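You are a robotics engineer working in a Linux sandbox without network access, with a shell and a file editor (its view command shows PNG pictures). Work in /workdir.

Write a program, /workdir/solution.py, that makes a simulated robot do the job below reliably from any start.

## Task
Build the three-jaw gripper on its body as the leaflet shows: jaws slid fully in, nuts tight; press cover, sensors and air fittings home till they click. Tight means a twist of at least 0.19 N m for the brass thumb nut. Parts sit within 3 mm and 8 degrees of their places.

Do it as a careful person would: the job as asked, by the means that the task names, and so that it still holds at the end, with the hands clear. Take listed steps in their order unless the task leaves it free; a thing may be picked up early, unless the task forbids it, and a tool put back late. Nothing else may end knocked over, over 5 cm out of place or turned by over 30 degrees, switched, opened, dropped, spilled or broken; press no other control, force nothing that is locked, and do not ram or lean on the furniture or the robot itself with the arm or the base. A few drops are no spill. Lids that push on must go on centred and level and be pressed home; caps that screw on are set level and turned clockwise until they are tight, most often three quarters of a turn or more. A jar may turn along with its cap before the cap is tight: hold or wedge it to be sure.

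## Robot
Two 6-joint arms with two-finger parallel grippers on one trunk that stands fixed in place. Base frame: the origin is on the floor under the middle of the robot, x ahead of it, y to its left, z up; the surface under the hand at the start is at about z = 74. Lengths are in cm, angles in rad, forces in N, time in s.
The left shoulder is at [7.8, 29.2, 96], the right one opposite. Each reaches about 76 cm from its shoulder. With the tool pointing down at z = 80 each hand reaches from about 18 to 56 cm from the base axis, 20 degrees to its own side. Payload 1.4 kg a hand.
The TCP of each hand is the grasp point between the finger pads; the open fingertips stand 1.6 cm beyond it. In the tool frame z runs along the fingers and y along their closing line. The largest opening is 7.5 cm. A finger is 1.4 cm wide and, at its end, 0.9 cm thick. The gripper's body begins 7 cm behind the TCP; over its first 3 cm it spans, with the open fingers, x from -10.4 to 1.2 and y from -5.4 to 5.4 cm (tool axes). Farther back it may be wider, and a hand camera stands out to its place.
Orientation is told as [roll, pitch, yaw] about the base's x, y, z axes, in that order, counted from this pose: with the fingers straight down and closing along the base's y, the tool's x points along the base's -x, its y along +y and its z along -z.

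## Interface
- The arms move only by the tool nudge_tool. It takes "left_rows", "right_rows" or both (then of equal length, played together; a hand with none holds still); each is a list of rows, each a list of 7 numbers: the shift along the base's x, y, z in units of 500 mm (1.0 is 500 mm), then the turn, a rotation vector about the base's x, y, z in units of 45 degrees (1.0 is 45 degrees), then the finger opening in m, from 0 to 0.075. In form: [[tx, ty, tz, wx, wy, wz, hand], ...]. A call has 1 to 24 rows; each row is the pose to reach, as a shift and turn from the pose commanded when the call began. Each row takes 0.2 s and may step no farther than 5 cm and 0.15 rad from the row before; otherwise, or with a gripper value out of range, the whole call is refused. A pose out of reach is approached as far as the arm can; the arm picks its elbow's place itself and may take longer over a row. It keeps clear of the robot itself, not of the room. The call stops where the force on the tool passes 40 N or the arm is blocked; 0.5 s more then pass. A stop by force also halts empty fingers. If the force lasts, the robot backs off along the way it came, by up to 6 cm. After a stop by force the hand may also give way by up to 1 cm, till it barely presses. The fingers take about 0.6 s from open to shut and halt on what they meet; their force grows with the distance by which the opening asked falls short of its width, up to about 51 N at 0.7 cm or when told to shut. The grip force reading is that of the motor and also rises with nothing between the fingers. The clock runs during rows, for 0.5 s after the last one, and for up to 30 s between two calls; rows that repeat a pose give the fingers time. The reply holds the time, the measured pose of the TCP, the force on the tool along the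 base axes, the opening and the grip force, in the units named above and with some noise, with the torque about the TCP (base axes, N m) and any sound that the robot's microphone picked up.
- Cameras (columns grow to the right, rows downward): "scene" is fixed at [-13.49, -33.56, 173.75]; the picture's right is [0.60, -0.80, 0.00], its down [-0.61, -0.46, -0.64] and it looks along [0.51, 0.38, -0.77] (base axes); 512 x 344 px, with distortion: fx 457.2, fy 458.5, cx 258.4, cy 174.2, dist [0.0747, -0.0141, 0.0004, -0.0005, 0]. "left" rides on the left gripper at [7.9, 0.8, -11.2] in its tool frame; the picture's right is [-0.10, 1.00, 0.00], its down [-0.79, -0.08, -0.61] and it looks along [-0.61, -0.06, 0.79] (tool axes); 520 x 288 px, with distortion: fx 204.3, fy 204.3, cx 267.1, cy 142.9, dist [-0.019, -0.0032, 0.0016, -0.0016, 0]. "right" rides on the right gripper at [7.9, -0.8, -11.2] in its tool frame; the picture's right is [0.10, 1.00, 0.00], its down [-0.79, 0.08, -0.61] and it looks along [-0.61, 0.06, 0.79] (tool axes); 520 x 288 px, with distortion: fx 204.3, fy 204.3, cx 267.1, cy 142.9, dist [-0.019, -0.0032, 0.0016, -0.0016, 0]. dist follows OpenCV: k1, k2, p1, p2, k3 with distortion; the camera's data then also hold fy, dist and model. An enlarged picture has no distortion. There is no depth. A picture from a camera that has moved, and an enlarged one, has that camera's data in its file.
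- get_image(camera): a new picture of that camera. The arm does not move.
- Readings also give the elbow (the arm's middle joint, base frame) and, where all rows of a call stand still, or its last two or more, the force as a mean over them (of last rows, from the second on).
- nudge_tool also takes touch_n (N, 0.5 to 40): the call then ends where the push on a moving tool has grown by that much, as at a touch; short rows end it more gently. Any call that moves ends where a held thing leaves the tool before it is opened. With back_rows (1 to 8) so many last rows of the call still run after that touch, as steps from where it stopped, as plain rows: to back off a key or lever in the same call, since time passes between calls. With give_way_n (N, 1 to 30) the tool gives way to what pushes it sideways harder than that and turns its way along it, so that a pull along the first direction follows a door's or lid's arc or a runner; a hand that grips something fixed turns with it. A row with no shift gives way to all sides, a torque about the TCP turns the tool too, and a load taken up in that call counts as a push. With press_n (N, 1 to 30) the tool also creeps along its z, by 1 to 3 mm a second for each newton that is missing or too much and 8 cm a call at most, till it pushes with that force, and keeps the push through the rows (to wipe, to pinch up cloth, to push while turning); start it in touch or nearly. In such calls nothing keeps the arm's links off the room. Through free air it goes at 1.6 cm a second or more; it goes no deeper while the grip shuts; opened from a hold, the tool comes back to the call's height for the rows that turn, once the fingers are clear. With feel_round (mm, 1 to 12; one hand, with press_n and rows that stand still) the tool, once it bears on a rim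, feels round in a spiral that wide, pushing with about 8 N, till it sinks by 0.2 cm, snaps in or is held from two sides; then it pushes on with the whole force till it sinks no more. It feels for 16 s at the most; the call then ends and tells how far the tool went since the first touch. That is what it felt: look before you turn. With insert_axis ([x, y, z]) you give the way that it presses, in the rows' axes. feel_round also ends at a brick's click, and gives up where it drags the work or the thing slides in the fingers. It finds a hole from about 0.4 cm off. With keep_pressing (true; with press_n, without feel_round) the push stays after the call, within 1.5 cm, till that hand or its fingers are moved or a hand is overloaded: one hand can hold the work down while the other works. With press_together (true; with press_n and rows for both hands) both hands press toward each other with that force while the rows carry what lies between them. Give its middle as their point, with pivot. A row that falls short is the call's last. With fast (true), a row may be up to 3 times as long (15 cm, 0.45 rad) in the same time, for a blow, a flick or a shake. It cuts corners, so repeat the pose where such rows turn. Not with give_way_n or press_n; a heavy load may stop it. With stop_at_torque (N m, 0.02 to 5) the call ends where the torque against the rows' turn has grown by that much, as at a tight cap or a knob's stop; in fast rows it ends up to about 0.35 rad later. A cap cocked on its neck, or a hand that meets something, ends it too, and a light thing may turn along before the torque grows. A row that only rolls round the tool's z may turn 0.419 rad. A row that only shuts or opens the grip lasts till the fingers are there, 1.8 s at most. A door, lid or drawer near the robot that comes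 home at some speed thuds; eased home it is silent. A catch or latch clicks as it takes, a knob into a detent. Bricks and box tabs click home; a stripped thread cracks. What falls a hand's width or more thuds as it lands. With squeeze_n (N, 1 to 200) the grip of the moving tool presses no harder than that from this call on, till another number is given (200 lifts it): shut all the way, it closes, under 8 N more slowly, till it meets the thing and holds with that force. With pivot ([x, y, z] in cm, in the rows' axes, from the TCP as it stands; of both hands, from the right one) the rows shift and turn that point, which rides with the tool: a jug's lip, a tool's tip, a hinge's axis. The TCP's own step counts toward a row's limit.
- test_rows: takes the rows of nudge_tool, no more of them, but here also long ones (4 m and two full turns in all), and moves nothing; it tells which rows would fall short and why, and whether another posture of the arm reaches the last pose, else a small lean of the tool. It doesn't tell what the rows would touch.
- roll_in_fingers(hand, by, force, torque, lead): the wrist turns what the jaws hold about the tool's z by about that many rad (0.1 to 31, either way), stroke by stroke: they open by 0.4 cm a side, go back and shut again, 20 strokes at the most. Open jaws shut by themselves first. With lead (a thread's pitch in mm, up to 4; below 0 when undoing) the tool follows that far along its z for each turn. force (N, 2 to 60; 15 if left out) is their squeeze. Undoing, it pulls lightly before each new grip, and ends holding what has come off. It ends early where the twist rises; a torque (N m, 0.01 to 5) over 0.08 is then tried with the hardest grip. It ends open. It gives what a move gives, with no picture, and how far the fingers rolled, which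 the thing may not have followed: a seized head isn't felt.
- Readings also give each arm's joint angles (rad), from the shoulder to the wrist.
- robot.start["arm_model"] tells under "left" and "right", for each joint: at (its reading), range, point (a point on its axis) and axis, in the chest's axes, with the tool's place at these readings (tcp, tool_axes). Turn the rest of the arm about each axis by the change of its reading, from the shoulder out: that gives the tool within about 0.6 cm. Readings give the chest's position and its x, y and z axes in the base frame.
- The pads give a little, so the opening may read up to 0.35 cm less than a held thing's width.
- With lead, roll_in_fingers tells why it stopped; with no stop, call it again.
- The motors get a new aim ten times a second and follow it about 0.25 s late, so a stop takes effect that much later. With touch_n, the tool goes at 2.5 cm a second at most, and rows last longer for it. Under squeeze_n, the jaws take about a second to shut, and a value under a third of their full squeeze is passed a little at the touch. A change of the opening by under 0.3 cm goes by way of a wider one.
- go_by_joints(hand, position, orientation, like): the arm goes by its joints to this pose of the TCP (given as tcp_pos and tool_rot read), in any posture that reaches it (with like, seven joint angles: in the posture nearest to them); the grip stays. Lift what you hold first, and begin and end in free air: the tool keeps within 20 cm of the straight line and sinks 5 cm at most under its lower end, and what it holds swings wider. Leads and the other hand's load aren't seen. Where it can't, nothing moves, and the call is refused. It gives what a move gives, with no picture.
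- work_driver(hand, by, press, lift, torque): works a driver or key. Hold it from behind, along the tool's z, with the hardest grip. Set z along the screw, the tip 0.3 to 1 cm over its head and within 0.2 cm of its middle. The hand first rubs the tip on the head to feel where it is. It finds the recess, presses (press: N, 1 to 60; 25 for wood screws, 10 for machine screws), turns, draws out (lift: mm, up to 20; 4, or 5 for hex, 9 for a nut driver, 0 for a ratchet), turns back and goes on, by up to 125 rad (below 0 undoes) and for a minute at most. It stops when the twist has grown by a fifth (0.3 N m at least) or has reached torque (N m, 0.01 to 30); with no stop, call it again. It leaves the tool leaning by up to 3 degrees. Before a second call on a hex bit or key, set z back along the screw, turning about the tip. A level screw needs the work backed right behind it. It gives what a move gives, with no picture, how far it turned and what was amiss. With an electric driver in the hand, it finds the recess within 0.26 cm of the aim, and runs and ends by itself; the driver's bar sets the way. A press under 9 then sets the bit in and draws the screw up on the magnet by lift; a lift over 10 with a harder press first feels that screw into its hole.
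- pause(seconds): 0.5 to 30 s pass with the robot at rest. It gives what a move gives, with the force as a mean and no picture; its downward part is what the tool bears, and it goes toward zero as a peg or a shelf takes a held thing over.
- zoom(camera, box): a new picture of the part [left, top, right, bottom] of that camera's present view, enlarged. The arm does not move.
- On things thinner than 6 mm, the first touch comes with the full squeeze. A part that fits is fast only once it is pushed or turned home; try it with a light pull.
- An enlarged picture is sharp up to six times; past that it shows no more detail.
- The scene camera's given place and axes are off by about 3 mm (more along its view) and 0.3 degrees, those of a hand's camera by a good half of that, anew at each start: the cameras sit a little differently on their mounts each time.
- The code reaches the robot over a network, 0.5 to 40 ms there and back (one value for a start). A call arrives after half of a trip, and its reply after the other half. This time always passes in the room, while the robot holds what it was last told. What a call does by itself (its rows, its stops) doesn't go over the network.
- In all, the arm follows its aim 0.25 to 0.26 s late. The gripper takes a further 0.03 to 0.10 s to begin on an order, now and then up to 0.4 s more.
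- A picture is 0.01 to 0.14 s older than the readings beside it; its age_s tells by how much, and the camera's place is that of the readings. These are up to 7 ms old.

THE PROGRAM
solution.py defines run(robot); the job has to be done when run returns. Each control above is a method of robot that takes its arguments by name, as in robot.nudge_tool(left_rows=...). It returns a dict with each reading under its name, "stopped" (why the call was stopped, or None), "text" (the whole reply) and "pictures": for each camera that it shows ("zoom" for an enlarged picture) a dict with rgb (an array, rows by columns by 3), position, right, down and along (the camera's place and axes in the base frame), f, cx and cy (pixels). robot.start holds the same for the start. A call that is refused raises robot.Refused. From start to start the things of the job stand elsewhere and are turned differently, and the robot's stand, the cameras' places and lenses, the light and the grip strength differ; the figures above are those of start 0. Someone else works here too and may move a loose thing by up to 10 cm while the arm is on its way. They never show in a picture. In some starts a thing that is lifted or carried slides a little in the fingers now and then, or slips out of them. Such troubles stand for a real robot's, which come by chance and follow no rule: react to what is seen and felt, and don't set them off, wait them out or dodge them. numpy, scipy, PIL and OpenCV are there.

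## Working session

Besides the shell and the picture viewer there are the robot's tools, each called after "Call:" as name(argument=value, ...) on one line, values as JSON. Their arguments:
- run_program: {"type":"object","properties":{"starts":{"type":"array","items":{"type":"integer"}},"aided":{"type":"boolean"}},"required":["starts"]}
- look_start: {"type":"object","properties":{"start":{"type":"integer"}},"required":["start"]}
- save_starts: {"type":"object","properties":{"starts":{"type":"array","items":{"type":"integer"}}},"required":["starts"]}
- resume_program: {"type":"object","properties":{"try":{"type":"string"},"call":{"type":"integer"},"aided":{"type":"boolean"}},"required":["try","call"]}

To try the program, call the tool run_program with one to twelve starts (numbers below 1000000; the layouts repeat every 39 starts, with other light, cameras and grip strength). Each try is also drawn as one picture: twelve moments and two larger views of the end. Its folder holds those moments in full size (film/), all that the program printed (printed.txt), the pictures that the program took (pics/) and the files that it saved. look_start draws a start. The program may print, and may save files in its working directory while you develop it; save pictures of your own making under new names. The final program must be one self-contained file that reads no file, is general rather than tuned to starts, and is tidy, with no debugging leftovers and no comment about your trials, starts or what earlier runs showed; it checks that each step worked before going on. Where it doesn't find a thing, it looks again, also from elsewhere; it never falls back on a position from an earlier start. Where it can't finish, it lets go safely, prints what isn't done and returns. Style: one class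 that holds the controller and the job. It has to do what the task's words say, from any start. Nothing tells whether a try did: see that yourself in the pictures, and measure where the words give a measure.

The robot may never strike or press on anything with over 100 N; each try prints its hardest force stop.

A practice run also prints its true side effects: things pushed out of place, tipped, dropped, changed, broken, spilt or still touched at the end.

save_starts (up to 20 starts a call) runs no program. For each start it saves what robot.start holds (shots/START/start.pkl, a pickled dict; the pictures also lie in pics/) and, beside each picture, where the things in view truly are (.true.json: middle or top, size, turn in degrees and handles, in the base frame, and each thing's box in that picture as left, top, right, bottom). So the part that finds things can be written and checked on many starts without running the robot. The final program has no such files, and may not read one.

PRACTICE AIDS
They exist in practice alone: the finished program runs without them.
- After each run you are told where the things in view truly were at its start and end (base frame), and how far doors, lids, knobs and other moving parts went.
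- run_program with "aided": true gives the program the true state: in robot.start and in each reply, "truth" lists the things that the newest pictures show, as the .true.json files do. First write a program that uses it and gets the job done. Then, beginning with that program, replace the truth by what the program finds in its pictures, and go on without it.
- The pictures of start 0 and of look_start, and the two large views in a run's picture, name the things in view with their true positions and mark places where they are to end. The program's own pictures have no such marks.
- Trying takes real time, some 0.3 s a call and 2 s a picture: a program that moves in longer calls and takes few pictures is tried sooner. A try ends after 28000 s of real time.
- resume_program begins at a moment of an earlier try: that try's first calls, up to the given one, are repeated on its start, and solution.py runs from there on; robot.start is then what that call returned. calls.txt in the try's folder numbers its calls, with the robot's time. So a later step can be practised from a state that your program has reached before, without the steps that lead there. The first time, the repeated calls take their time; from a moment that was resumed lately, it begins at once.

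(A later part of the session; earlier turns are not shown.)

```bash
cd /workdir; cat src/f_map.py
```

```text
    # ---- keeping track of the loose parts

    def colours(self, view):
        tone = table_tone(view, self.things())
        if tone is not None:
            self.table[view.name] = tone
        return colour_maps(view, self.table.get(view.name, np.array([0.08, -0.25, 4.9])))

    def inspect(self, arm, colour, place, expected=None):
        """Enlarges a place and tells which part of this colour is there, as this camera has it, or None."""
        view = self.look(arm, place[None], 3.6 if colour in ("grey", "orange", "blue") else 2.6)
        things = self.things()
        likeness, known = self.colours(view)[colour], open_ground(view, colour, things)
        near = sorted(blobs(view, likeness * known, 0.6), key=lambda blob: norm(blob[1] - place))[:2]
        found = [identify(view, likeness, known, colour, uv, 0.3 * span, self.floor, things)
                 for uv, spot, span in near if norm(spot - place) < 4.5]
        alike = paint(view, [(p.kind.shape, p.T) for p in self.built], [colour])
        found = [part for part in found if part and part.score > 0.33
                 and alike[paint(view, [(part.kind.shape, part.T)], [colour]) > 0].mean() < 0.4]
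        found = [part for part in found if part.kind is expected] or found
        self.show(view, "inspect", [(p.kind.shape, p.T) for p in found], [(p.kind.name, p.rest, round(p.score, 2)) for p in found])
        return min(found, key=lambda part: norm(part.T[:2, 3] - place[:2]), default=None)

    def enter(self, part):
        """Puts a part on the list of loose ones, in place of any that it overlaps."""
        middle = apply(part.T, part.kind.shape.middle)
        same = [p for p in self.loose if norm((apply(p.T, p.kind.shape.middle) - middle)[:2])
                < (1.9 if p.kind.colour == part.kind.colour else 0.8)]
        self.loose = [p for p in self.loose if p not in same] + [part]
        return part

    def scan(self, arm):
        """Takes a wide picture, drops the parts that are gone and looks closely at what is new."""
        view = self.look(arm)
        maps = self.colours(view)
        for part in list(self.loose):
            shape, colour = part.kind.shape, part.kind.colour
            mine = paint(view, [(shape, part.T)], [colour]) > 0
            others = paint(view, view.covers + self.things(part)) > 0
            if mine.sum() > 60 and inside(view, pixels(view, apply(part.T, shape.points))).all():
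                if others[mine].mean() < 0.2 and maps[colour][mine & ~others].mean() < 0.12:
                    self.loose.remove(part)
        for colour, likeness in maps.items():
            known = open_ground(view, colour, self.things())
            known *= 1 - grown(paint(view, [(p.kind.shape, p.T) for p in self.loose
                                            if colour in p.kind.shape.colours]), 5)
            for _, place, _ in blobs(view, likeness * known, 2.5 if colour == "grey" else 0.8):
                if norm(place[:2] - view.T[:2, 3]) < 1.7 * (view.T[2, 3] - TABLE) + 4:
                    part = self.inspect(arm, colour, place)
                    if part:
                        self.enter(part)
        self.show(view, "scan", [(p.kind.shape, p.T) for p in self.loose], len(self.loose))

    def missing(self, kind):
        return kind.count - sum(part.kind is kind for part in self.built + self.loose)

    def survey(self, kinds, shift=0.0):
        """Looks over the table, place by place, till none of these kinds is missing."""
        x = self.body[0, 3] + shift
        places = [(-14, 12), (10, 12), (-14, 36), (8, 36), (-22, 24), (18, 26), (-4, 48)]
        for arm in sorted(self.arms, key=lambda a: a.parked):
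            side = np.sign(arm.base[1])
            for k, (dx, y) in enumerate(places):
                if not any(self.missing(kind) > 0 for kind in kinds):
                    return
                poses, joints = self.viewpoints(arm, np.array([max(x + dx, 24), side * (y + shift), TABLE]), 31,
                                                (-0.4, -0.2, 0, 0.2, 0.4, 0.6))
                if len(poses):
                    self.travel(arm, poses[np.argmin(0.5 * np.abs(joints[:, 5]) - poses[:, 2, 0])])
                    self.scan(arm)

    def mark_field(self):
        """Notes the area that the things stand in. Only there is the table known to be."""
        corners = [apply(T, shape.points)[:, :2] for shape, T in self.things() if shape is not STAND]
        self.field = cv2.convexHull(np.vstack(corners).astype(np.float32))

    # ---- planning grips

    def grips(self, kind):
        """Poses of the tool in the part's frame, with the widths to pinch and how little each is liked."""
        poses, widths, dislike = [], [], []
        for point, width, turns, pitches in kind.holds:
            turns = turns or ([0.0] if kind.axial else np.arange(0, 2 * np.pi, np.pi / 12))
            for pitch in np.radians(pitches):
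                these = tool_at(np.array(point), leaning(np.array(turns), pitch), PAD)
                these = these[distance(apply(these, hand_points(width + 0.4)), [(kind.shape, np.eye(4))]) > -0.12]
                poses += list(these)
                widths += [width] * len(these)
                dislike += [min(2.5 * (pitch - 0.25) ** 2, 2.5 + 0.2 * abs(pitch))] * len(these)
        return Rec(poses=np.array(poses), widths=np.array(widths), dislike=np.array(dislike))

    def options(self, kind, grips, places, spare, part=None, now=None, slack=0.0):
        """For each arm and grip, the cost and the tool's pose of the best way to hold the part at its places.

        The first place is where the fingers open or shut, the others lie on the way there. It costs to come near
        other things or the end of the arm's reach, and to have something between the camera and the part."""
        things, loose = self.things(part), [(p.kind.shape, p.T) for p in self.loose if p is not part]
        spins = about(2, np.arange(0, 2 * np.pi, np.pi / 18) if kind.axial else np.zeros(1))
        poses = np.array(places)[:, None, None] @ spins[None, None] @ grips.poses[None, :, None]
        level = np.abs(poses[0, ..., 2, 1]) < 0.3
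        reach = np.array([backward(arm, poses)[1].min(0) for arm in self.arms]) + slack / 5
        tried = level & (reach.max(0) > 0.08) & (apply(poses[0], CAMERA)[..., 2] > TABLE + 1.5)
        room, berth, sight = np.full((3, *tried.shape), -1.0)
        for width in np.unique(grips.widths):
            these = tried & (grips.widths == width)[:, None]
            if these.any():
                room[these] = slack + np.min([self.clearance(None, P[these], width + spare, things, 1.5) for P in poses], 0)
                berth[these] = distance(apply(poses[0][these], hand_points(round(width + spare, 1))), loose, 2.5)
                pad, eye = apply(poses[0][these], PAD)[:, None], apply(poses[0][these], CAMERA)[:, None]
                rays = [pad + np.linspace(0.14, 0.8, 10)[:, None] * (eye + up * UP - pad) for up in (0, 5)]
                sight[these] = distance(np.hstack(rays), things, 1.0)
        cost = (0.15 / np.maximum(room, 0.02) + 0.8 / np.maximum(berth, 0.2) - 0.3 + 5 * poses[0, ..., 2, 1] ** 2
                + 2 * np.clip(0.6 - sight, 0, 1) + 0.08 / np.maximum(reach - 0.05, 0.01)
                + np.where((room > 0.02) & (reach > 0.08), 0, np.inf))
        for arm_cost, arm in zip(cost, self.arms):
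            for X in arm.shunned:
                apart = norm(poses[0, ..., :3, 3] - X[:3, 3], axis=2) / 6 + norm(poses[0, ..., :3, :3] - X[:3, :3], axis=(2, 3))
                arm_cost += 4 * np.maximum(1 - apart, 0)
        if now:
            cost += 0.2 * norm(poses[0, ..., :3, :3] - now.take[:3, :3], axis=(2, 3))
            cost[[arm is not now.arm for arm in self.arms]] += 1
        best = cost.argmin(2)
        return cost.min(2), poses[0][np.arange(len(grips.poses)), best]

    def spots(self, kind, rests, but=None, falls=((0.0, 0.0),)):
        """Free places on the table where a part can be set down in these rests, to be gripped anew.

        Where the hand cannot get low enough, the part is let go from a height and at a tilt out of falls."""
        places = np.array([(x, y, TABLE + 1) for x in range(24, 60, 2) for y in range(-36, 37, 2)
                           if cv2.pointPolygonTest(self.field, (x, y), True) > -0.5])
        merit = np.minimum(distance(places[:, None], self.things(but), 9.0), 0.7 * (places[:, 0] - 17))
        far = np.array([norm(places[:, :2] - base[:2], axis=1) for base in ARM_BASE.values()])
        both = merit - 0.4 * np.maximum(far.max(0) - 46, 0)
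        chosen = {both.argmax(), np.where(norm(places - places[both.argmax()], axis=1) > 8, both, -99).argmax()}
        chosen |= {(merit - 0.2 * np.abs(reach - 40)).argmax() for reach in far}
        spots = []
        for place, rest, (height, tilt) in product([places[k] for k in chosen if merit[k] > 4], rests, falls):
            for yaw in [0] if kind.axial and abs(rest[2, 2]) > 0.99 and not tilt else np.arange(8) * np.pi / 4:
                T = about(2, yaw) @ rest
                T = pose((*(place - apply(T, kind.shape.middle))[:2], TABLE)) @ T
                spots.append(Rec(kind=kind, seat=None, T=T, way=rise(lift(height) @ T @ about(1, -tilt)),
                                 price=2 * height + 4 * tilt + (rest[2, 2] < 0.99)))
        return spots

    def plan(self, parts, goals, now=None):
        """The first leg of the cheapest way to bring one of the parts to one of the goals, or None.

        If one grip won't do, the way leads over free spots. With `now`, the plan under way, its pose is preferred."""
        kind, but = parts[0].kind, parts[0]
        grips = self.grips(kind)
        takes = [self.options(kind, grips, rise(part.T), 1.2, part, now) for part in parts]
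        if not any(np.isfinite(cost).any() for cost, _ in takes):
            return None
        ends = [Rec(goal=goal, put=self.options(kind, grips, goal.way, 0.9, but if now else None), onward=goal.price)
                for goal in goals]
        for rests, falls, enough in (([], [], 4), (kind.rests[:1], [(0, 0)], 12), (kind.rests[:1], [(1, 0), (1.1, 0.42)], 14),
                                     (kind.rests[1:3], [(0, 0), (1, 0)], 0)):
            for spot in self.spots(kind, rests, but, falls):
                put = self.options(kind, grips, spot.way, 1.2, but)
                if np.isfinite(put[0]).any():
                    take = self.options(kind, grips, rise(spot.T), 1.2, but) if spot.way[0][2, 3] != spot.T[2, 3] else put
                    ends.append(Rec(goal=spot, put=put, take=take, onward=np.inf))
            for _ in range(4):
                onward = np.min([end.put[0] + end.onward for end in ends], 0) + grips.dislike
                for end in ends[len(goals):]:
                    end.onward = (end.take[0] + onward).min() + end.goal.price + 2.5
            cost = np.array([[take[0] + end.put[0] + grips.dislike + end.onward for end in ends] for take in takes])
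            if now or cost.min() < enough:
                break
        p, e, a, g = np.unravel_index(cost.argmin(), cost.shape)
        if np.isfinite(cost.min()):
            return Rec(cost=cost.min(), arm=self.arms[a], part=parts[p], goal=ends[e].goal, width=grips.widths[g],
                       take=takes[p][1][a, g], put=ends[e].put[1][a, g])
        return None

    # ---- taking

    def vantage(self, arm, part, hover, used):
        """The hovering pose, or else another, from which the camera looks down on all of the part. Poses near the
        used ones are avoided."""
        middle, whole = apply(part.T, part.kind.shape.middle), self.cameras[arm.hand]
        points = (apply(part.T, part.kind.shape.points) - middle) * 1.2 + middle
        points, things = points[::len(points) // 40 + 1], self.things(part)
        others = [X for away in (19, 23) for X in self.viewpoints(arm, middle, away, (-0.4, -0.1, 0.2, 0.45))[0]]

        def merit(X):
            view = Rec(T=X @ arm.mount, K=whole.K, size=whole.size)
            covers = [(fingers(round(arm.opening, 1)), X), *things]
            shown = (inside(view, pixels(view, points), 12) & ~hidden(view, points, covers)).mean()
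            ray = unit(view.T[:3, 3] - middle)
            alike = max([norm(ray - unit(apply(P, CAMERA) - middle)) < 0.35 for P in used], default=0)
            return (min(shown, 0.85) - 1.5 * max(0.66 - ray[2], ray[2] - 0.96, 0) - 0.4 * alike + 0.08 * (X is hover)
                    - 0.02 * norm(X[:3, :3] - hover[:3, :3]))

        return max([hover, *others], key=merit)

    def find_again(self, arm, part, hover):
        """Looks at a listed part from close by, from up to three sides. Returns it as it lies now."""
        kind, used = part.kind, []
        for _ in range(3):
            used.append(self.vantage(arm, part, hover, used))
            self.travel(arm, used[-1])
            self.scan(arm)
            near = [(norm(apply(p.T, kind.shape.middle) - apply(part.T, kind.shape.middle)), p)
                    for p in self.loose if p.kind is kind]
            away, listed = min(near, key=lambda pair: pair[0], default=(np.inf, None))
            if away < 12:
                part = listed
                self.loose.remove(listed)
            seen = self.inspect(arm, kind.colour, apply(part.T, kind.shape.middle), kind)
            if seen and self.enter(seen).kind is kind:
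                for other in [p for p in self.loose if p is not seen and norm(p.T[:2, 3] - seen.T[:2, 3]) < 7]:
                    again = self.inspect(arm, other.kind.colour, apply(other.T, other.kind.shape.middle), other.kind)
                    if again and again.kind is other.kind and norm(again.T[:3, 3] - other.T[:3, 3]) < 1.5:
                        other.T = again.T
                return seen
        raise Trouble(f"the {kind.name} is no longer where it was")

    def over(self, plan, gap):
        """The plan's gripping pose, lifted till the fingers' pads are this far over the part."""
        top = apply(plan.part.T, plan.part.kind.shape.points)[:, 2].max()
        return lift(max(gap, top + gap - apply(plan.take, PAD)[2])) @ plan.take

    def approach(self, plan):
        """Looks at the plan's part again and brings the hand over it. Returns the plan that then holds."""
        for _ in range(3):
            arm, kind = plan.arm, plan.part.kind
            self.grip(arm, plan.width + 1.2)
            part = self.find_again(arm, plan.part, self.over(plan, 4.0))
            plan = self.plan([part], [plan.goal], plan)
            if plan is None:
                raise Trouble(f"the {kind.name} cannot be gripped as planned")
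            if plan.arm is arm:
                arm.opening, hover = min(plan.width + 1.2, 7.5), self.over(plan, 4.0)
                away = twist(inv(arm.tool) @ hover)
                (self.move if norm(away[:3]) < 3.5 and norm(away[3:]) < 0.5 else self.travel)(arm, hover)
                if self.reaches(arm, plan.take):
                    return plan
                arm.shunned.append(plan.take)
                raise Trouble(f"the robot's stand is in the way to the {kind.name}")
        raise Trouble(f"no steady view of the {kind.name}")

    def refit(self, arm, part, slack):
        """The pose of a part that lies between or before the open fingers, as the hand's camera now has it."""
        shape, things, upright = part.kind.shape, self.things(part), part.T[2, 2] > 0.995
        last, tilt = (righted(part.T, shape.middle, UP), 0.004) if upright else (part.T, 0.04)
        view = self.look(arm, apply(last, shape.points), 0.5)
        sigma = np.r_[[slack] * 3, np.abs(last[:3, :3].T @ (tilt, tilt, 0.05))]
        fits = [track(view, shape, T, sigma, things, (10, 6, 4, 3, 2), prior=last)
                for T in [last] + slide(view, shape, [last], 50, things)]
        T, support = polish(view, shape, max(fits, key=lambda fit: fit[1])[0], sigma, things, last)
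        self.show(view, "between", [(shape, T)], support, T[:3, 3] - last[:3, 3], twist(inv(last) @ T)[3:])
        if support < 0.3:
            self.loose = [p for p in self.loose if p is not part]
            raise Trouble(f"the {part.kind.name} has been moved")
        return T

    def close_on(self, plan):
        """Comes down round the plan's part, aiming anew on the way, and shuts the fingers on it."""
        arm, part, kind = plan.arm, plan.part, plan.part.kind
        pinch = apply(inv(part.T) @ plan.take, PAD)
        self.move(arm, self.over(plan, 1.3), speed=6)
        part.T = self.refit(arm, part, 0.3)
        aim = tool_at(apply(part.T, pinch), plan.take, PAD)
        self.move(arm, pose((aim[:3, 3] - plan.take[:3, 3]) * (1, 1, 0)) @ forward(arm, arm.aim), lift(0.5) @ aim, speed=5)
        self.reach(arm, aim)
        held = inv(arm.tool) @ self.refit(arm, part, 0.1)
        self.pinch(arm, plan.width, kind)
        held = pose((0, -apply(held, pinch)[1], 0)) @ righted(held, pinch, held[:3, 2] * (1, 0, 1))
        arm.held = Rec(kind=kind, T=held, width=plan.width, pinch=pinch)

    def pinch(self, arm, width, kind):
        self.grip(arm, 0, 2, squeeze_n=200)
        self.log("gripped", kind.name, arm.hand, arm.width, width, "pitch", np.degrees(np.arcsin(-arm.tool[2, 0])))
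        if not -0.45 < arm.width - width < 0.2:
            raise Trouble(f"the fingers did not close on the {kind.name}")

    def take(self, plan):
        """Grips the plan's part and lifts it. Returns the plan that it came to."""
        plan = self.approach(plan)
        try:
            self.close_on(plan)
        except self.faults:
            plan.arm.shunned.append(plan.take)
            raise
        self.loose.remove(plan.part)
        self.move(plan.arm, lift(5) @ plan.take)
        return plan

    def measure_held(self, arm):
        """Finds the part between the fingers afresh. It counts as tilted in them only where that fits clearly better."""
        held = arm.held
        if not self.still_held(arm):
            raise Trouble(f"the {held.kind.name} has slipped out of the fingers")
        grip = pose(held.pinch, np.arctan2(-held.T[1, 0], held.T[1, 1]) * UP)
        shape, last = mesh(placed(held.kind.shape.solids, inv(grip))), arm.tool @ held.T @ grip
        others, (firm, free) = self.things(), np.array([(0.2, 0.1, 0.2, 0.003, 0.004, 0.06), (0.3, 0.15, 0.3, 0.01, 0.08, 0.1)])
        for margin, tilts, spins in ((0.6, (0, -0.12, 0.12), (0,)), (1.6, np.arange(-0.75, 0.8, 0.15), (0, -0.3, 0.3))):
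            view = self.look(arm, apply(last, shape.points), margin)
            view.covers = view.covers[:1]
            turned = [last @ about(1, a) @ about(2, b) for a in tilts for b in (spins if held.kind is JAW else (0,))]
            guesses = slide(view, shape, turned, 50 + 40 * margin, others, keep=int(2 + 2 * margin))
            fits = [track(view, shape, T, free, others, (10, 7, 4, 3, 2)) for T in [last] + guesses]
            tilted = polish(view, shape, max(fits, key=lambda fit: fit[1])[0], free, others)
            slid = righted(tilted[0], np.zeros(3), last[:3, 2])
            T, support = max([polish(view, shape, T, firm, others) for T in (last, slid)], key=lambda fit: fit[1])
            if tilted[1] > support + 0.06:
                T, support = tilted
            self.show(view, "held", [(shape, T)], support, tilted[1], twist(inv(last) @ T), (inv(arm.tool) @ T)[:3, 3])
            if support > (0.48 if margin < 1 else 0.33) and abs((inv(arm.tool) @ T)[1, 3]) < 0.4:
                held.T = inv(arm.tool) @ T @ inv(grip)
                return
        raise Trouble(f"the {held.kind.name} is not recognised in the fingers")

    def holding_at(self, arm, place):
        """The tool's pose that brings the held part to a place; a round part keeps its turn."""
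        now = forward(arm, arm.aim) @ arm.held.T
        if arm.held.kind.axial:
            place = pose(place[:3, 3] - now[:3, 3]) @ righted(now, np.zeros(3), place[:3, 2])
        return place @ inv(arm.held.T)

    def carry(self, arm, *places, **options):
        poses = [self.holding_at(arm, place) for place in places]
        if backward(arm, np.array(poses))[1].min() < 0.01:
            raise Trouble(f"the {arm.held.kind.name} is held so that its place is out of reach")
        self.move(arm, *poses, **options)

    def off(self, arm, place, point=(0, 0, 0)):
        """How far a point of the held part is from where it is to be, along the place's axes."""
        return apply(inv(place) @ arm.tool @ arm.held.T, np.array(point, float)) - point

    def bring(self, arm, goals):
        """Carries the held part to just over the goal that suits its grip best. Returns that goal."""
        held, k = arm.held, self.arms.index(arm)
        grip = Rec(poses=inv(held.T)[None], widths=np.array([held.width]))
        ways = [(*[x[k, 0] for x in self.options(held.kind, grip, goal.way, 0.7, slack=0.2)], goal) for goal in goals]
        cost, put, goal = min(ways, key=lambda way: way[0] + way[2].price, default=(np.inf, None, None))
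        self.log("bring", cost, goal and goal.way[0][:3, 3])
        if not np.isfinite(cost):
            raise Trouble(f"the {held.kind.name} is held so that it cannot be put in")
        self.travel(arm, goal.way[-1] @ inv(goal.way[0]) @ put)
        return goal

    def relax(self, arm):
        """Aims the joints where they are, so that the hand no longer pushes on anything."""
        self.move(arm, arm.tool)

    def let_go(self, arm, spare=0.9, away=4.5):
        """Opens the fingers and lifts the hand off."""
        width, arm.held = arm.held.width if arm.held else arm.width, None
        self.grip(arm, width + spare, 2)
        self.move(arm, lift(away / 2) @ arm.tool, raised(arm, arm.tool, away), speed=5)

    def set_down(self, arm, spot):
        self.scan(arm)
        if distance(apply(spot.way[0], spot.kind.shape.points)[None], self.things())[0] < 1.5:
            raise Trouble("something has been put on the free spot")
        self.settle(arm, self.holding_at(arm, lift(0.7) @ spot.way[0]))
        for depth in (0.3, 0.7, 1.1):
            self.carry(arm, lift(-depth) @ spot.way[0], speed=1.5)
            self.log("set down", (arm.tool @ arm.held.T)[:3, 3] - spot.way[0][:3, 3], arm.force)
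            if (arm.tool @ arm.held.T)[2, 3] - spot.way[0][2, 3] > 0.35 - depth:
                break
        self.relax(arm)
        self.enter(Rec(kind=spot.kind, T=spot.T))
        self.let_go(arm, 1.2)

    def show(self, *a):
        pass

    def log(self, *a):
        pass
```

```bash
cd /workdir; cat src/h_job.py src/b_parts.py
```

```text
    # ---- the steps

    def steps(self):
        """The leaflet's steps in their order, each as a list of goals.

        Entry is the height over its seat at which a part meets its hole or stud; it is let go at release."""
        def goals(kind, skill, seats, entry, release=0.0):
            way = [lift(h) for h in (release, (release + entry) / 2, entry + 0.5, entry + 3)]
            if kind is JAW:
                way = pose([(0, 0, 0), (MOUTH / 2, 0, 0), (MOUTH, 0, 0), (MOUTH, 0, 3)])
            if kind is NUT:
                way[1] = way[0] @ about(2, -0.8)
            return [Rec(kind=kind, skill=skill, seat=seat, entry=entry, release=release, way=self.body @ seat @ way,
                        slot=k if kind.count == 3 else None, price=0.0, clicked=False, done=False)
                    for k, seat in enumerate(seats)]

        jaws = about(2, SLOTS) @ pose((STUD_RADIUS, 0, LEDGE))
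        return [goals(RING, self.lower_in, [lift(BORE_FLOOR)], BODY_TOP - BORE_FLOOR, 3.0),
                goals(PISTON, self.lower_in, [lift(BORE_FLOOR + 1.2)], BODY_TOP - BORE_FLOOR - 1.2, 0.15),
                goals(JAW, self.slide_in, jaws, 0.0),
                goals(COVER, self.press_in, [lift(BODY_TOP)], 1.16),
                goals(BLOCK, self.lower_in, jaws @ lift(1.4), STUD_TOP - 1.75),
                goals(SLEEVE, self.lower_in, jaws @ lift(2.83), STUD_TOP - 2.83, 0.4),
                goals(NUT, self.start_nut, jaws @ lift(5.03), STUD_TOP - 5.03, 0.6),
                goals(FITTING, self.press_in, pose([(PORT_X, y, PORT_TOP - 1.3) for y in FITTING_PORTS]), 1.3),
                goals(SENSOR, self.press_in, pose([(PORT_X, y, PORT_TOP - 1.3) for y in SENSOR_PORTS]), 1.3)]

    def still_held(self, arm):
        if arm.held and arm.width < min(arm.held.width - 0.45, 0.5 * arm.held.width):
            arm.held = None
        return arm.held is not None

    def put_in(self, arm, goal, again=False):
        """Does the goal's skill with the held part. If that fails, the part is taken out again."""
        try:
            if again:
                self.back_out(arm, goal)
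            goal.skill(arm, goal)
        except self.faults:
            arm.shunned.append(arm.tool)
            if self.still_held(arm):
                self.back_out(arm, goal)
            raise
        finally:
            if arm.held is None:
                self.built.append(Rec(kind=goal.kind, T=self.body @ goal.seat, goal=goal, tight=False))

    def deliver(self, parts, goals):
        """Takes one of the parts and puts it in, or sets it down where it can be gripped better. Returns the arm."""
        kind = goals[0].kind
        plan = self.plan(parts, goals) if parts else None
        self.log("plan", kind.name, plan and (plan.cost, plan.arm.hand, plan.part.T[:3, 3], plan.goal.way[0][:3, 3]))
        if plan is None:
            self.loose = [part for part in self.loose if part not in parts]
            raise Trouble(f"no {kind.name} is found that can be gripped")
        plan = self.take(plan)
        self.measure_held(plan.arm)
        if plan.goal.seat is None:
            self.set_down(plan.arm, self.bring(plan.arm, [plan.goal]))
        else:
            self.put_in(plan.arm, self.bring(plan.arm, goals))
        return plan.arm

    def fetch(self, goals, attempt):
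        kind = goals[0].kind
        if not any(part.kind is kind for part in self.loose):
            self.survey([kind], 3.0 * (-1) ** attempt * (attempt % 3))
        return self.deliver([part for part in self.loose if part.kind is kind], goals)

    def shut_in(self, part, steps):
        """Whether a loose part will be hard to grip once all that goes before it is built."""
        if norm(part.T[:2, 3] - self.body[:2, 3]) > 15:
            return False
        built, grips = self.built, self.grips(part.kind)
        now = (self.options(part.kind, grips, rise(part.T), 1.2, part)[0] + grips.dislike).min()
        self.built = [Rec(kind=goal.kind, T=self.body @ goal.seat)
                      for goals in steps[:KINDS.index(part.kind)] for goal in goals]
        later = (self.options(part.kind, grips, rise(part.T), 1.2, part)[0] + grips.dislike).min()
        self.built = built
        self.log("shut in", part.kind.name, now, later) if later > 1.5 else None
        return later > now + 1.5

    def make_room(self, steps):
        """Moves loose parts away from the body before they are shut in."""
        for _ in range(4):
            part = next((part for part in self.loose if self.shut_in(part, steps)), None)
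            try:
                if part is None:
                    return
                self.deliver([part], self.spots(part.kind, part.kind.rests[:2], part))
            except self.faults as trouble:
                self.recover(trouble)

    def recover(self, trouble):
        """Frees both hands: what they hold goes to a free spot of the table."""
        print(f"Trouble: {trouble}.")
        self.log("TROUBLE", trouble)
        for arm, attempt in product(self.arms, range(4)):
            try:
                if self.still_held(arm):
                    kind, as_held = arm.held.kind, arm.held.T[2, :3]
                    rests = (kind.rests[:1], kind.rests, resting(kind, as_held))[min(attempt, 2)]
                    self.set_down(arm, self.bring(arm, self.spots(kind, rests, None, [(0, 0), (1, 0)])))
                    arm.free = True
                elif not arm.parked and not arm.free:
                    self.relax(arm)
                    self.let_go(arm, 0.9 * (arm.opening == 0), np.clip(TRAVEL_HEIGHT - arm.tool[2, 3], 0.5, 5.0))
                    arm.free = True
                    self.scan(arm)
            except self.faults as more:
                self.log("TROUBLE in recovery", more)

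    def do_step(self, goals):
        """Works at a step till all its goals are seen to be met, or it has gone wrong too often."""
        arm, troubles = None, 0
        for _ in range(8 + 8 * len(goals)):
            begun = [part for part in self.built if part.goal in goals and not part.goal.done]
            try:
                if begun:
                    arm = self.finish(begun[0], arm)
                    begun[0].goal.done = arm is None
                else:
                    arm = self.fetch([goal for goal in goals if not goal.done], troubles)
            except self.faults as trouble:
                arm, troubles = None, troubles + 1
                self.recover(trouble)
            if all(goal.done for goal in goals):
                self.log("STEP DONE", goals[0].kind.name)
                return
        raise Trouble(f"the step with the {goals[0].kind.name} is not done, nor those after it")

    def work(self):
        try:
            self.prepare()
            self.survey(KINDS)
            self.mark_field()
            steps = self.steps()
            for goals in steps:
                self.make_room(steps)
                self.do_step(goals)
            nuts = next(goals for goals in steps if goals[0].kind is NUT)
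            for goal in nuts:
                goal.done = False
            self.do_step(nuts)
            print("The gripper is built.")
        except self.faults as trouble:
            self.recover(trouble)
            print(f"Not finished: {trouble}.")
        for arm, _ in product(self.arms, range(2)):
            try:
                if not arm.parked:
                    self.park(arm)
            except self.faults as trouble:
                self.recover(trouble)


def run(robot):
    Assembly(robot).work()
# ------------------------------------------------------------------------------------------------ the parts
# The body's frame: the origin on the table under the bore, x away from the ports.

PLATE, BORE_FLOOR, LEDGE, BODY_TOP, PORT_TOP = 0.8, 2.2, 4.274, 5.64, 3.24
PORT_X, FITTING_PORTS, SENSOR_PORTS = -7.99, (-1.3, 1.3), (-3.9, 3.9)
SLOTS = np.arange(3) * 2 * np.pi / 3
STUD_RADIUS, STUD_TOP = 3.84, 5.9

BODY = mesh([box(-9.76, 6.55, -7.12, 7.12, 0, PLATE), box(-9.357, -5.847, -5.263, 5.263, PLATE, PORT_TOP),
             lathe([(5.78, PLATE), (5.78, LEDGE), (2.09, LEDGE), (2.09, BORE_FLOOR)], sides=48)]
            + [sector(2.14, 4.99, gap, z0, z1, start) for start in SLOTS
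               for gap, z0, z1 in ((1.133, LEDGE, 4.917), (0.747, 4.917, BODY_TOP))]
            + [lathe([(1.1, PORT_TOP), (1.1, PORT_TOP + 0.01), (0.506, PORT_TOP + 0.01), (0.506, PORT_TOP)],
                     "print", (PORT_X, y), tube=True) for y in FITTING_PORTS + SENSOR_PORTS])
RACK = mesh([box(4.6, 8.4, -34, -12.5, 0, 2.2)])
LEAFLET = mesh([loft([[(0, y, 0), (13.5, y, 27.3), (19.4, y, 0)] for y in (-21, 21)], "print",
                     [(9.7 + z / 4, 0, z / 2 + 0.7, 9.7 - z / 4, 21, z / 2 + 0.7, 0) for z in range(0, 28, 2)])])
STAND = mesh([box(-10, 16.6, -44, 44, 72, 85.7), box(-10, 15, -8, 8, 85, 130)]
             + [lathe([(5, 85), (5, 102)], at=base[:2]) for base in ARM_BASE.values()])


def kind(name, count, colour, solids, axial=True):
    return Rec(name=name, count=count, colour=colour, shape=mesh(solids), axial=axial)


RING = kind("ring", 1, "red", [
    lathe([(0.89, 0), (1.84, 0), (1.95, 0.11), (1.95, 1.09), (1.84, 1.2), (0.89, 1.2)], "red", sides=32, tube=True)])
PISTON = kind("piston", 1, "grey", [
    lathe([(1.8, 0), (2.0, 0.3), (2.0, 0.7), (1.32, 0.7), (1.32, 2.1), (0.59, 2.1), (0.59, 3.4)], sides=32)])
JAW = kind("jaw", 3, "grey", [
    box(-2.52, 1.24, -1.05, 1.05, 0, 0.6, nose=(0.27, 0.12)), box(-2.52, 1.24, -0.68, 0.68, 0.6, 1.26, nose=(0.2, 0.12)),
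    box(-1.33, 1.23, -0.68, 0.68, 1.26, 1.75), lathe([(0.29, 1.75), (0.29, 5.8), (0.2, STUD_TOP)], sides=16)], False)
COVER = kind("cover", 1, "grey", [
    lathe([(2.3, 0), (2.3, 1.04), (2.22, 1.12), (1.89, 1.12), (1.89, 1.32), (1.81, 1.4)], sides=40)])
BLOCK = kind("block", 3, "blue", [
    box(-1.21, 2.19, -1.1, 1.1, 0.18, 1.36, "blue"), box(1.34, 2.19, -1.1, 1.1, 1.36, 2.31, "blue"),
    box(-1.21, 2.19, -1.1, -0.75, 0, 0.18, "blue"), box(-1.21, 2.19, 0.75, 1.1, 0, 0.18, "blue"),
    lathe([(0.34, 1.36), (0.34, 1.365), (0.33, 1.365), (0.33, 1.36)], "blue", sides=16, tube=True)], False)
SLEEVE = kind("sleeve", 3, "green", [
    lathe([(0.33, 0), (0.93, 0), (1, 0.07), (1, 2.13), (0.93, 2.2), (0.41, 2.2), (0.33, 2.12)], "green", tube=True)])
NUT = kind("nut", 3, "brass", [
    lathe([(0.31, 0), (0.6, 0), (0.6, 0.41), (1.18, 0.41), (1.18, 1.4), (0.31, 1.4)], "brass", tube=True)])
FITTING = kind("fitting", 2, "blue", [
    lathe([(0.42, 0), (0.5, 0.08), (0.5, 1.3), (0.8, 1.3), (0.8, 2.12)]),
    lathe([(0.75, 2.12), (0.75, 3.9), (0.65, 4.0), (0.28, 4.0), (0.28, 3.5)], "blue")])
SENSOR = kind("sensor", 2, "orange", [
    lathe([(0.32, 0), (0.4, 0.08), (0.4, 1.28), (0.65, 1.28), (0.65, 2.1)]),
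    lathe([(0.69, 2.1), (0.69, 4.53), (0.61, 4.61)], "orange"), lathe([(0.4, 4.61), (0.4, 5.32), (0.32, 5.4)])])
KINDS = (RING, PISTON, JAW, COVER, BLOCK, SLEEVE, NUT, FITTING, SENSOR)


def resting(kind, *downs):
    """The part's poses on a level surface, with each of these directions of its own pointing down."""
    turns = [about(0, np.pi) if down[2] == 1 else pose(turn=swing(unit(np.array(down, float)), -UP)) for down in downs]
    return [lift(-apply(T, kind.shape.points)[:, 2].min()) @ T for T in turns]


RING.rests = resting(RING, -UP, (1, 0, 0))
PISTON.rests = resting(PISTON, -UP, (0.9, 0, 0.44))
JAW.rests = resting(JAW, -UP, (0, 1, 0.14), (0, -1, 0.14), (1, 0, 0), (-0.9, 0, 0.44))
COVER.rests = resting(COVER, -UP, (1, 0, 0))
BLOCK.rests = resting(BLOCK, -UP, (1, 0, 0), (-1, 0, 0), (0, 1, 0), (0, -1, 0), (-0.35, 0, 0.94))
SLEEVE.rests = resting(SLEEVE, -UP, (1, 0, 0))
NUT.rests = resting(NUT, -UP, (1, 0, 0), UP, (0.58, 0, -0.81))
FITTING.rests = resting(FITTING, -UP, (1, 0, 0.025))
SENSOR.rests = resting(SENSOR, -UP, (1, 0, 0))

# Where a part may be pinched: the pads' point on it, its width there, the turns about its axis (None: any) and the
# fingers' pitches in degrees. The steep ones serve to turn round and stand up a part that has fallen over.
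USUAL = (-45, -38, -32, -25, -15, -5, 5, 12, 18, 24, 30, 36, 42, 48, 53, 58, 63)
STEEP, ACROSS, FROM_BELOW = (-70, -63, -55, -46, -38), (-95, 80), (-135, -128, -120, -110)
RING.holds = [((0, 0, 1.15), 3.9, None, USUAL[:7]), ((0.05, 0, 1.27), 3.9, None, (12, 18)),
              ((0.2, 0, 1.38), 3.9, None, (24, 30, 36, 42)), ((0, 0, 1.15), 3.9, None, (55, 63))]
PISTON.holds = [((0, 0, 2.95), 1.18, None, USUAL), ((0, 0, 1.75), 2.64, None, STEEP)]
JAW.holds = [((0, 0, 2.75), 0.6, None, USUAL), ((0, 0, 4.0), 0.6, None, STEEP + ACROSS + (58, 63))]
COVER.holds = [((0, 0, 0.95), 4.6, None, USUAL), ((-0.4, 0, 1.0), 4.6, None, (45, 48))]
BLOCK.holds = [((0.2, 0, 1.05), 2.2, (0, np.pi), USUAL + ACROSS), ((0.5, 0, 0.6), 2.2, (0, np.pi), FROM_BELOW),
               ((0.49, 0, 1.05), 3.4, (np.pi / 2, -np.pi / 2), USUAL + ACROSS)]
SLEEVE.holds = [((0, 0, 1.6), 2.0, None, USUAL + ACROSS)]
NUT.holds = [((0, 0, 1.05), 2.4, None, USUAL), ((0, 0, 0.7), 2.4, None, FROM_BELOW)]
FITTING.holds = [((0, 0, 3.2), 1.5, None, USUAL + ACROSS)]
SENSOR.holds = [((0, 0, 3.9), 1.38, None, USUAL + ACROSS)]
```

```bash
cd /workdir; cat src/e_robot.py
```

```text
# -------------------------------------------------------------------------------------------------- the job

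STIFFNESS = np.array([80.0, 80.0, 80.0, 10.0, 10.0, 10.0])  # of the joints, in N m per rad
FRICTION = np.array([0.005, 0.014, 0.007, 0.006, 0.006, 0.006])  # how far each joint trails its aim
DITHER = np.array([-0.009, 0.024, -0.016, -0.013, 0.012, -0.012])  # a shake that just breaks the joints loose
FADE = 1.4 * (1 - np.arange(11) / 10) * (-1) ** np.arange(11)
TRAVEL_HEIGHT = 91.0
MOUTH, FACE = 4.0, 3.5  # how far out of its seat a jaw stands with its nose before the slot, and at it
NOSE = (-2.5, 0.0, 0.0)
NUT_GRIP = np.array([0.0, 0.0, 0.8])
TIGHT = 0.19  # N m


class Trouble(Exception):
    """A step did not work out."""


def leaning(yaw, pitch):
    """The tool turned about the vertical, with its fingers leaning away from the camera's side by pitch."""
    return about(2, yaw) @ about(1, -np.asarray(pitch)) @ DOWN


def tool_at(point, turned, point_in_tool):
    return pose(point - apply(turned, point_in_tool)) @ turned


def rise(T):
    return [lift(height) @ T for height in (0, 2.5, 6)]


def raised(arm, X, height):
    """The pose lifted, and drawn in so that the arm is not stretched straight, where its force reading runs wild."""
    poses = pose(height * UP + np.arange(0, 12, 0.5)[:, None] * unit((arm.base - X[:3, 3]) * (1, 1, 0))) @ X
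    return poses[np.argmax(backward(arm, poses)[0][:, 2] > 0.5)]


def between(A, B, shares):
    shares = np.asarray(shares)[:, None]
    turned = pose(turn=shares * twist(B @ inv(A))[3:]) @ A
    turned[:, :3, 3] = A[:3, 3] + shares * (B[:3, 3] - A[:3, 3])
    return turned


class Assembly:
    def __init__(self, robot):
        self.robot = robot
        self.faults = (Trouble, robot.Refused, ValueError, cv2.error)
        self.arms = [Rec(**vars(linkage(hand, USUAL_OFFSETS)), nominal=linkage(hand), hand=hand, load=np.zeros(6),
                         opening=7.5, held=None, sights=[], shunned=[], parked=False, free=True, mounted=False)
                     for hand in HANDS]
        self.clicked = False
        self.note(robot.start)
        self.cameras = {name: make_view(picture) for name, picture in robot.start["pictures"].items()}
        for arm in self.arms:
            arm.command, arm.aim = arm.read, arm.q
            arm.mount = inv(arm.read) @ self.cameras[arm.hand].T
        self.body = self.leaflet = None
        self.body_hint, self.leaflet_support = ((45, 0, 0), (10, 10, 0.1)), 0.0
        self.table, self.field = {}, None
        self.loose, self.built = [], []

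    # ---- moving

    def note(self, reply):
        self.reply = reply
        self.clicked = self.clicked or any(word in str(reply.get("heard")) for word in ("snap", "click"))
        for arm in self.arms:
            turn = Rotation.from_euler("xyz", reply[arm.hand + "_tool_rot"]).as_rotvec()
            arm.read = pose(reply[arm.hand + "_tcp_pos"], turn) @ DOWN
            arm.q = true_angles(arm, backward(arm.nominal, arm.read)[0])
            arm.tool = forward(arm, arm.q)
            arm.width = reply[arm.hand + "_width"]
            arm.force = np.array(reply[arm.hand + "_ft_force"])
            arm.torque = np.array(reply[arm.hand + "_ft_torque"])

    def rows(self, arm, poses):
        rows = np.c_[(poses[:, :3, 3] - arm.command[:3, 3]) / 50, twist(poses @ inv(arm.command))[:, 3:] / (np.pi / 4),
                     [arm.opening / 100] * len(poses)]
        return {arm.hand + "_rows": rows.tolist()}

    def reaches(self, arm, X):
        """Whether the robot would let the tool go straight to this pose and a little below."""
        poses = forward(arm.nominal, read_angles(arm, self.straight(arm, lift(-0.7) @ X)))
        return "robot's body" not in self.robot.test_rows(**self.rows(arm, poses))["text"]

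    def play(self, arm, joints, **options):
        """Sends joint aims as rows, with rows put in where a step is too long."""
        poses = [arm.command]
        for X in forward(arm.nominal, read_angles(arm, np.asarray(joints))):
            step = twist(inv(poses[-1]) @ X)
            count = int(max(norm(step[:3]) / 4.9, norm(step[3:]) / 0.147)) + 1
            poses += list(between(poses[-1], X, np.arange(1, count + 1) / count))
        arm.parked = arm.free = False
        for first in range(1, len(poses), 24):
            part = np.array(poses[first:first + 24])
            self.note(self.robot.nudge_tool(**self.rows(arm, part), **options))
            arm.command = part[-1]
            if "out of reach" in self.reply["text"] and norm(arm.command[:3, 3] - arm.read[:3, 3]) > 0.7:
                self.log("SHORT", self.reply["text"].split("out of reach")[1][:120])
                arm.command, arm.aim, arm.load = arm.read, arm.q, np.zeros(6)
            if self.reply["stopped"]:
                arm.command, arm.aim, arm.load = arm.read, arm.q, np.zeros(6)
                raise Trouble(f"the {arm.hand} arm was stopped: {self.reply['stopped']}")

    def paced(self, arm, path, speed):
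        """Joint aims along a path, a row apart at this speed, and each ahead by its joint's friction."""
        poses = forward(arm, path)
        steps = twist(inv(poses[:-1]) @ poses[1:])
        rows = np.r_[0, np.cumsum(np.maximum(norm(steps[:, :3], axis=1) / (0.2 * speed),
                                             norm(steps[:, 3:], axis=1) / 0.125) + 1e-9)]
        marks = np.linspace(0, rows[-1], int(rows[-1]) + 2)
        joints = np.array([np.interp(marks, rows, column) for column in path.T]).T
        lead = np.zeros(6)
        for k, change in enumerate(np.diff(joints, axis=0), 1):
            lead = np.clip(lead + 6 * change, -FRICTION, FRICTION)
            joints[k] += lead
        return joints[1:]

    def straight(self, arm, *poses):
        """The joint path along straight lines from the present aim through the poses."""
        poses = [forward(arm, arm.aim), *poses]
        return np.vstack([backward(arm, between(A, B, np.linspace(0, 1, 12)))[0]
                          for A, B in zip(poses, poses[1:])])

    def move(self, arm, *poses, speed=10.0, force=(0, 0, 0), torque=(0, 0, 0), shake=0.0, **options):
        """Follows straight lines through the poses. The joints are aimed beyond them by as much as it takes for
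        the held part, or the fingertips, to press with this force; a shake at the end breaks their friction."""
        path = self.straight(arm, *poses)
        rows, arm.aim = self.paced(arm, path, speed), path[-1]
        point = arm.held.T[:3, 3] if arm.held else TIP
        load = jacobian(arm, arm.aim, point).T @ np.r_[np.array(force) / 100, torque] / STIFFNESS
        ramp = int(np.abs((load - arm.load) * STIFFNESS).max() / 1.5) + 1
        rows = np.vstack([rows, *[rows[-1]] * (ramp - len(rows))])
        rows += arm.load + np.minimum(np.arange(1, len(rows) + 1) / ramp, 1)[:, None] * (load - arm.load)
        if shake:
            rows = np.vstack([rows[:-1], arm.aim + load + shake * FADE[:, None] * DITHER])
        arm.load = load
        self.play(arm, rows, **options)

    def settle(self, arm, X, speed=8.0):
        """Comes to rest at a pose in free air. What is left of the miss goes into the later aims."""
        self.move(arm, X, speed=speed, shake=1.0)
        if norm(arm.tool[:3, 3] - X[:3, 3]) < 1.2:
            arm.command = between(arm.command, arm.read, [0.5])[0]

    def reach(self, arm, X):
        """Settles with the fingers round a part, again if they come to rest too far off."""
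        for _ in range(3):
            self.settle(arm, X)
            miss = norm(apply(arm.tool, PAD) - apply(X, PAD))
            self.log("reach", apply(arm.tool, PAD) - apply(X, PAD))
            if miss < 0.22:
                break
        if miss > 0.7:
            raise Trouble(f"the {arm.hand} hand does not get to its place")

    def grip(self, arm, opening, rows=1, **options):
        arm.opening = float(np.clip(opening, 0, 7.5))
        aim = true_angles(arm, backward(arm.nominal, arm.command)[0])
        self.play(arm, [aim] * rows, **options)

    def clearance(self, arm, poses, width, things, near=3.0):
        """How far the hand at each pose, with what the arm holds, stays from the things and the table."""
        width = round(float(width), 1)
        points = hand_points(width)
        if arm and arm.held:
            points = np.vstack([points, apply(arm.held.T, arm.held.kind.shape.points[::7])])
        over_table, points = np.where(points[:, 2] > 0.7, 0.6, -0.1), apply(poses, points)
        tops = [apply(T, UP * shape.points[:, 2].max()) for shape, T in things if shape.radius < 5]
        poked = distance(apply(inv(poses), np.reshape(tops, (-1, 3))), [(hand_shape(width), np.eye(4))], near + 0.3)
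        return np.min([distance(points, things, near), poked - 0.3, (points[..., 2] - TABLE + over_table).min(1)], 0)

    def travel(self, arm, X):
        """Rises, crosses over at a safe height and comes down to the pose."""
        for other in self.arms:
            if other is not arm and not other.parked and X is not arm.home:
                self.park(other)
        here = forward(arm, arm.aim)
        things, best = self.things(), None
        for height in (TRAVEL_HEIGHT - 4, TRAVEL_HEIGHT, TRAVEL_HEIGHT + 4):
            A, B = [raised(arm, P, max(0.0, height - P[2, 3])) for P in (here, X)]
            qa, qb = backward(arm, A)[0], backward(arm, B)[0]
            middle = backward(arm, pose(arm.base * (1, 1, 0) + (0, 0, 98))
                              @ about(2, (qa[0] + qb[0]) / 2) @ pose((36, 0, 0)) @ leaning(0, 0.3))[0]
            for stops in ([qa, qb], [qa, middle, qb], [qa, np.r_[qa[0], middle[1:]], np.r_[qb[0], middle[1:]], qb]):
                over = np.vstack([np.linspace(a, b, 14) for a, b in zip(stops, stops[1:])])
                room = self.clearance(arm, forward(arm, over), arm.opening, things).min()
                merit = min(room, 2.0) - 0.1 * len(stops) - 0.01 * height
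                if best is None or merit > best[0]:
                    best = merit, room, A, B, over
                if room > 2:
                    break
            if best[1] > 2:
                break
        _, room, A, B, over = best
        down = backward(arm, between(B, X, np.linspace(0, 1, 12)))[0]
        rows = self.paced(arm, np.vstack([self.straight(arm, A), over, down]), 16 if arm.held else 21)
        arm.aim = down[-1]
        arm.load = np.zeros(6)
        self.play(arm, rows)

    def park(self, arm):
        self.travel(arm, arm.home)
        arm.parked = True

    # ---- looking

    def things(self, but=None):
        """Everything that is known to stand on the table, and the robot's own stand."""
        fixed = [(BODY, self.body), (RACK, self.body), (LEAFLET, self.leaflet), (STAND, np.eye(4))]
        return ([(shape, T) for shape, T in fixed if T is not None]
                + [(part.kind.shape, part.T) for part in self.built + self.loose if part is not but])

    def look(self, arm=None, points=None, margin=1.0):
        """A picture of a hand's camera, or of the scene's, enlarged to these points and a margin round them."""
        name = arm.hand if arm else "scene"
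        whole = self.cameras[name]
        whole.T = arm.tool @ arm.mount if arm else whole.T
        if points is None:
            picture = self.robot.get_image(camera=name)["pictures"][name]
        else:
            uv = pixels(whole, points)
            margin *= whole.K[0, 0] / max(apply(inv(whole.T), points)[:, 2].mean(), 5)
            half = np.clip(((np.ptp(uv, axis=0) + 2 * margin) / whole.size).max(), 1 / 6, 0.9) * whole.size / 2
            middle = np.clip((uv.min(0) + uv.max(0)) / 2, half, whole.size - half)
            corners = np.round(np.r_[middle - half, middle + half]).astype(int).tolist()
            picture = self.robot.zoom(camera=name, box=corners)["pictures"]["zoom"]
        view = make_view(picture)
        view.T, view.name = whole.T, name
        if arm:
            view.covers = [(fingers(round(max(arm.width, 0.01), 2)), arm.tool)]
            view.covers += [(arm.held.kind.shape, arm.tool @ arm.held.T)] if arm.held else []
        return view

    def viewpoints(self, arm, point, away, pitches=(0.0, 0.2, 0.4)):
        """Free poses from which the hand's camera sees the point over its fingertips, with their joint angles."""
        azimuth = np.arctan2(*(point - arm.base)[1::-1])
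        turned = leaning(azimuth + np.linspace(-0.9, 0.9, 7)[:, None], np.array(pitches)[None]).reshape(-1, 4, 4)
        poses = tool_at(point, turned, arm.mount[:3, 3] + away * np.array([-0.34, 0, 0.94]))
        joints, room = backward(arm, poses)
        good = (room > 0.15) & (self.clearance(None, poses, 7.5, self.things(), 4.0) > 3)
        return poses[good], joints[good]

    def find_body(self, view, near=None):
        """The body's pose as this view has it, or None. Without a near pose the table's middle is searched."""
        guesses = [near] if near is not None else sweep(
            view, BODY, np.arange(30, 62, 0.4), np.arange(-22, 22, 0.4), np.radians([-20, -10, 0, 10, 20]), keep=3)
        guesses = [pose((s - 1) * (T[:3, 3] - view.T[:3, 3])) @ T @ about(2, a)
                   for T in guesses for s in (0.95, 1, 1.05) for a in (-0.08, 0, 0.08)]
        sigma = (1, 1, 1, 0.05, 0.05, 0.08) if view.covers else (1, 1, 0.3, 0.005, 0.005, 0.08)
        fits = [track(view, BODY, T, sigma, self.things()[4:], (10, 7, 5, 3, 2, 2), 5)
                for T in slide(view, BODY, guesses, 80, shrink=3)]
        T, support = max(fits, key=lambda fit: fit[1], default=(None, 0))
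        self.show(view, "body", [(BODY, T)], support)
        return T if support > 0.55 else None

    def calibrate_mount(self, arm):
        """Corrects the camera's place on the hand by the outline of the fingers."""
        shape, ray = fingers(7.5, False), unit(-CAMERA)
        view = self.look(arm, apply(arm.tool, shape.points[shape.points[:, 2] > -2]), 0.5)
        view.covers = [(mesh([box(-9, 3, -9, 9, -7, -4.2)]), arm.tool)]
        guesses = slide(view, shape, arm.tool @ pose(np.linspace(-0.5, 0.5, 5)[:, None] * ray), 24, keep=5)
        T, support = max((track(view, shape, T, [0.17] * 3 + [0.003] * 3, (), (6, 4, 3, 2, 2), 3, arm.tool, False)
                          for T in [arm.tool, *guesses]), key=lambda fit: fit[1])
        self.show(view, "fingers", [(shape, T)], support)
        if support > 0.75:
            arm.mount, arm.mounted = inv(T) @ view.T, True

    def calibrate_joints(self):
        """Fits the joint offsets of both arms, and the body's place, to all sights of the body."""
        middle = lift(4.0)

        def misses(x):
            body = pose((x[0], x[1], TABLE), x[2] * UP) @ middle
            out = [np.ravel((x[3:].reshape(2, 6) - USUAL_OFFSETS) / OFFSET_SPREAD),
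                   (x[:3] - self.body_hint[0]) / self.body_hint[1]]
            for arm, offsets in zip(self.arms, x[3:].reshape(2, 6)):
                if arm.sights:
                    joints, seen = map(np.array, zip(*arm.sights))
                    links = linkage(arm.hand, offsets)
                    miss = twist(inv(body) @ forward(links, true_angles(links, joints)) @ arm.mount @ seen @ middle)
                    out.append(np.ravel(miss / (0.1, 0.1, 0.1, 0.006, 0.006, 0.006)))
            return np.concatenate(out)

        first = np.r_[self.body[:2, 3], twist(self.body)[5], self.arms[0].offsets, self.arms[1].offsets]
        fit = least_squares(misses, first, loss="soft_l1", f_scale=2.0, x_scale="jac")
        self.body = pose((*fit.x[:2], TABLE), fit.x[2] * UP)
        for arm, offsets in zip(self.arms, fit.x[3:].reshape(2, 6)):
            arm.aim, arm.base, arm.offsets = arm.aim + offsets - arm.offsets, linkage(arm.hand, offsets).base, offsets
        self.note(self.reply)
        self.log("calibration", fit.x, np.sqrt(np.mean(fit.fun[15:] ** 2)))

    def calibrate(self, arm):
        """Looks at the body from five postures that differ as much as may be."""
        used = []
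        for away in (33, 28, 24, 28, 24, 30, 26, 30):
            middle = apply(self.body, (-1.5, 0, 3))
            poses, joints = self.viewpoints(arm, middle, away, (-0.2, 0.0, 0.2, 0.45, 0.6))
            if not len(poses):
                continue
            unlike = norm(joints[:, None] - used, axis=2).min(1) if used else -np.abs(joints[:, 5]) - joints[:, 1]
            self.travel(arm, poses[unlike.argmax()])
            used.append(arm.aim)
            if arm.sights:
                T = self.find_body(self.look(arm, apply(self.body, BODY.points[:16]), 0.3), self.body)
            else:
                T = self.find_body(self.look(arm))
            if T is not None:
                arm.sights.append((read_angles(arm, arm.q), inv(arm.tool @ arm.mount) @ T))
                if not arm.mounted and len(used) > 1:
                    self.calibrate_mount(arm)
                self.calibrate_joints()
                if len(arm.sights) in (1, 5):
                    self.find_leaflet(self.look(arm))
            if len(arm.sights) == 5:
                return
        if len(arm.sights) < 3:
            raise Trouble(f"the {arm.hand} camera does not find the gripper's body")

    def find_leaflet(self, view):
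        x, y = self.body[:2, 3]
        guesses = sweep(view, LEAFLET, x + np.arange(12, 32, 0.6), y + np.arange(-20, 20, 0.6),
                        np.radians(np.arange(-21, 22, 3)))
        fits = [track(view, LEAFLET, T, (2, 2, 0.1, 0.005, 0.005, 0.1)) for T in guesses]
        T, support = max(fits, key=lambda fit: fit[1], default=(None, 0))
        self.show(view, "leaflet", [(LEAFLET, T)], support)
        if support > self.leaflet_support:
            self.leaflet, self.leaflet_support = T, support

    def floor(self, place):
        """The height of what a loose part stands on at this place."""
        x, y, _ = apply(inv(self.body), place)
        return TABLE + PLATE * (-9.76 < x < 6.55 and abs(y) < 7.12)

    def prepare(self):
        """Finds the body and the leaflet, and calibrates both arms and the scene's camera."""
        for arm, side in zip(self.arms, (1, -1)):
            arm.home = pose(arm.base + (0, 0, 2)) @ about(2, side * 0.9) @ pose((33, 0, 0)) @ leaning(0, 0.2)
            self.park(arm)
        self.body = pose((45, 0, TABLE))
        scene = self.look()
        seen = self.find_body(scene)
        if seen is not None:
            seen = self.find_body(self.look(None, apply(seen, BODY.points[:16])), seen)
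        if seen is not None:
            self.body = pose((*seen[:2, 3], TABLE), twist(seen)[5] * UP)
            self.body_hint = twist(seen)[[0, 1, 5]], (0.5, 0.5, 0.006)
        self.find_leaflet(scene)
        for arm in self.arms:
            self.calibrate(arm)
```

```bash
cd /workdir; cat dev/lg.sh; for r in 65 55 60 49 44 75 52; do echo == $r; grep -E "land|nose|TROUBLE|gripped jaw|push " runs/036_start$r/printed.txt | cut -c1-150 | head -60; done
```

```text
#!/bin/bash
# lg.sh run [from-line]
cut -c1-${W:-170} /workdir/runs/$1/log.txt | sed 's/np.float64//g; s/^\[\([0-9]*\) [0-9]*s\]/\1/; s/v\///' | grep -v -e _scan -e 'inspect \[\]' | tail -n +${2:-1}
== 65
== 55
== 60
== 49
== 44
== 75
== 52
```

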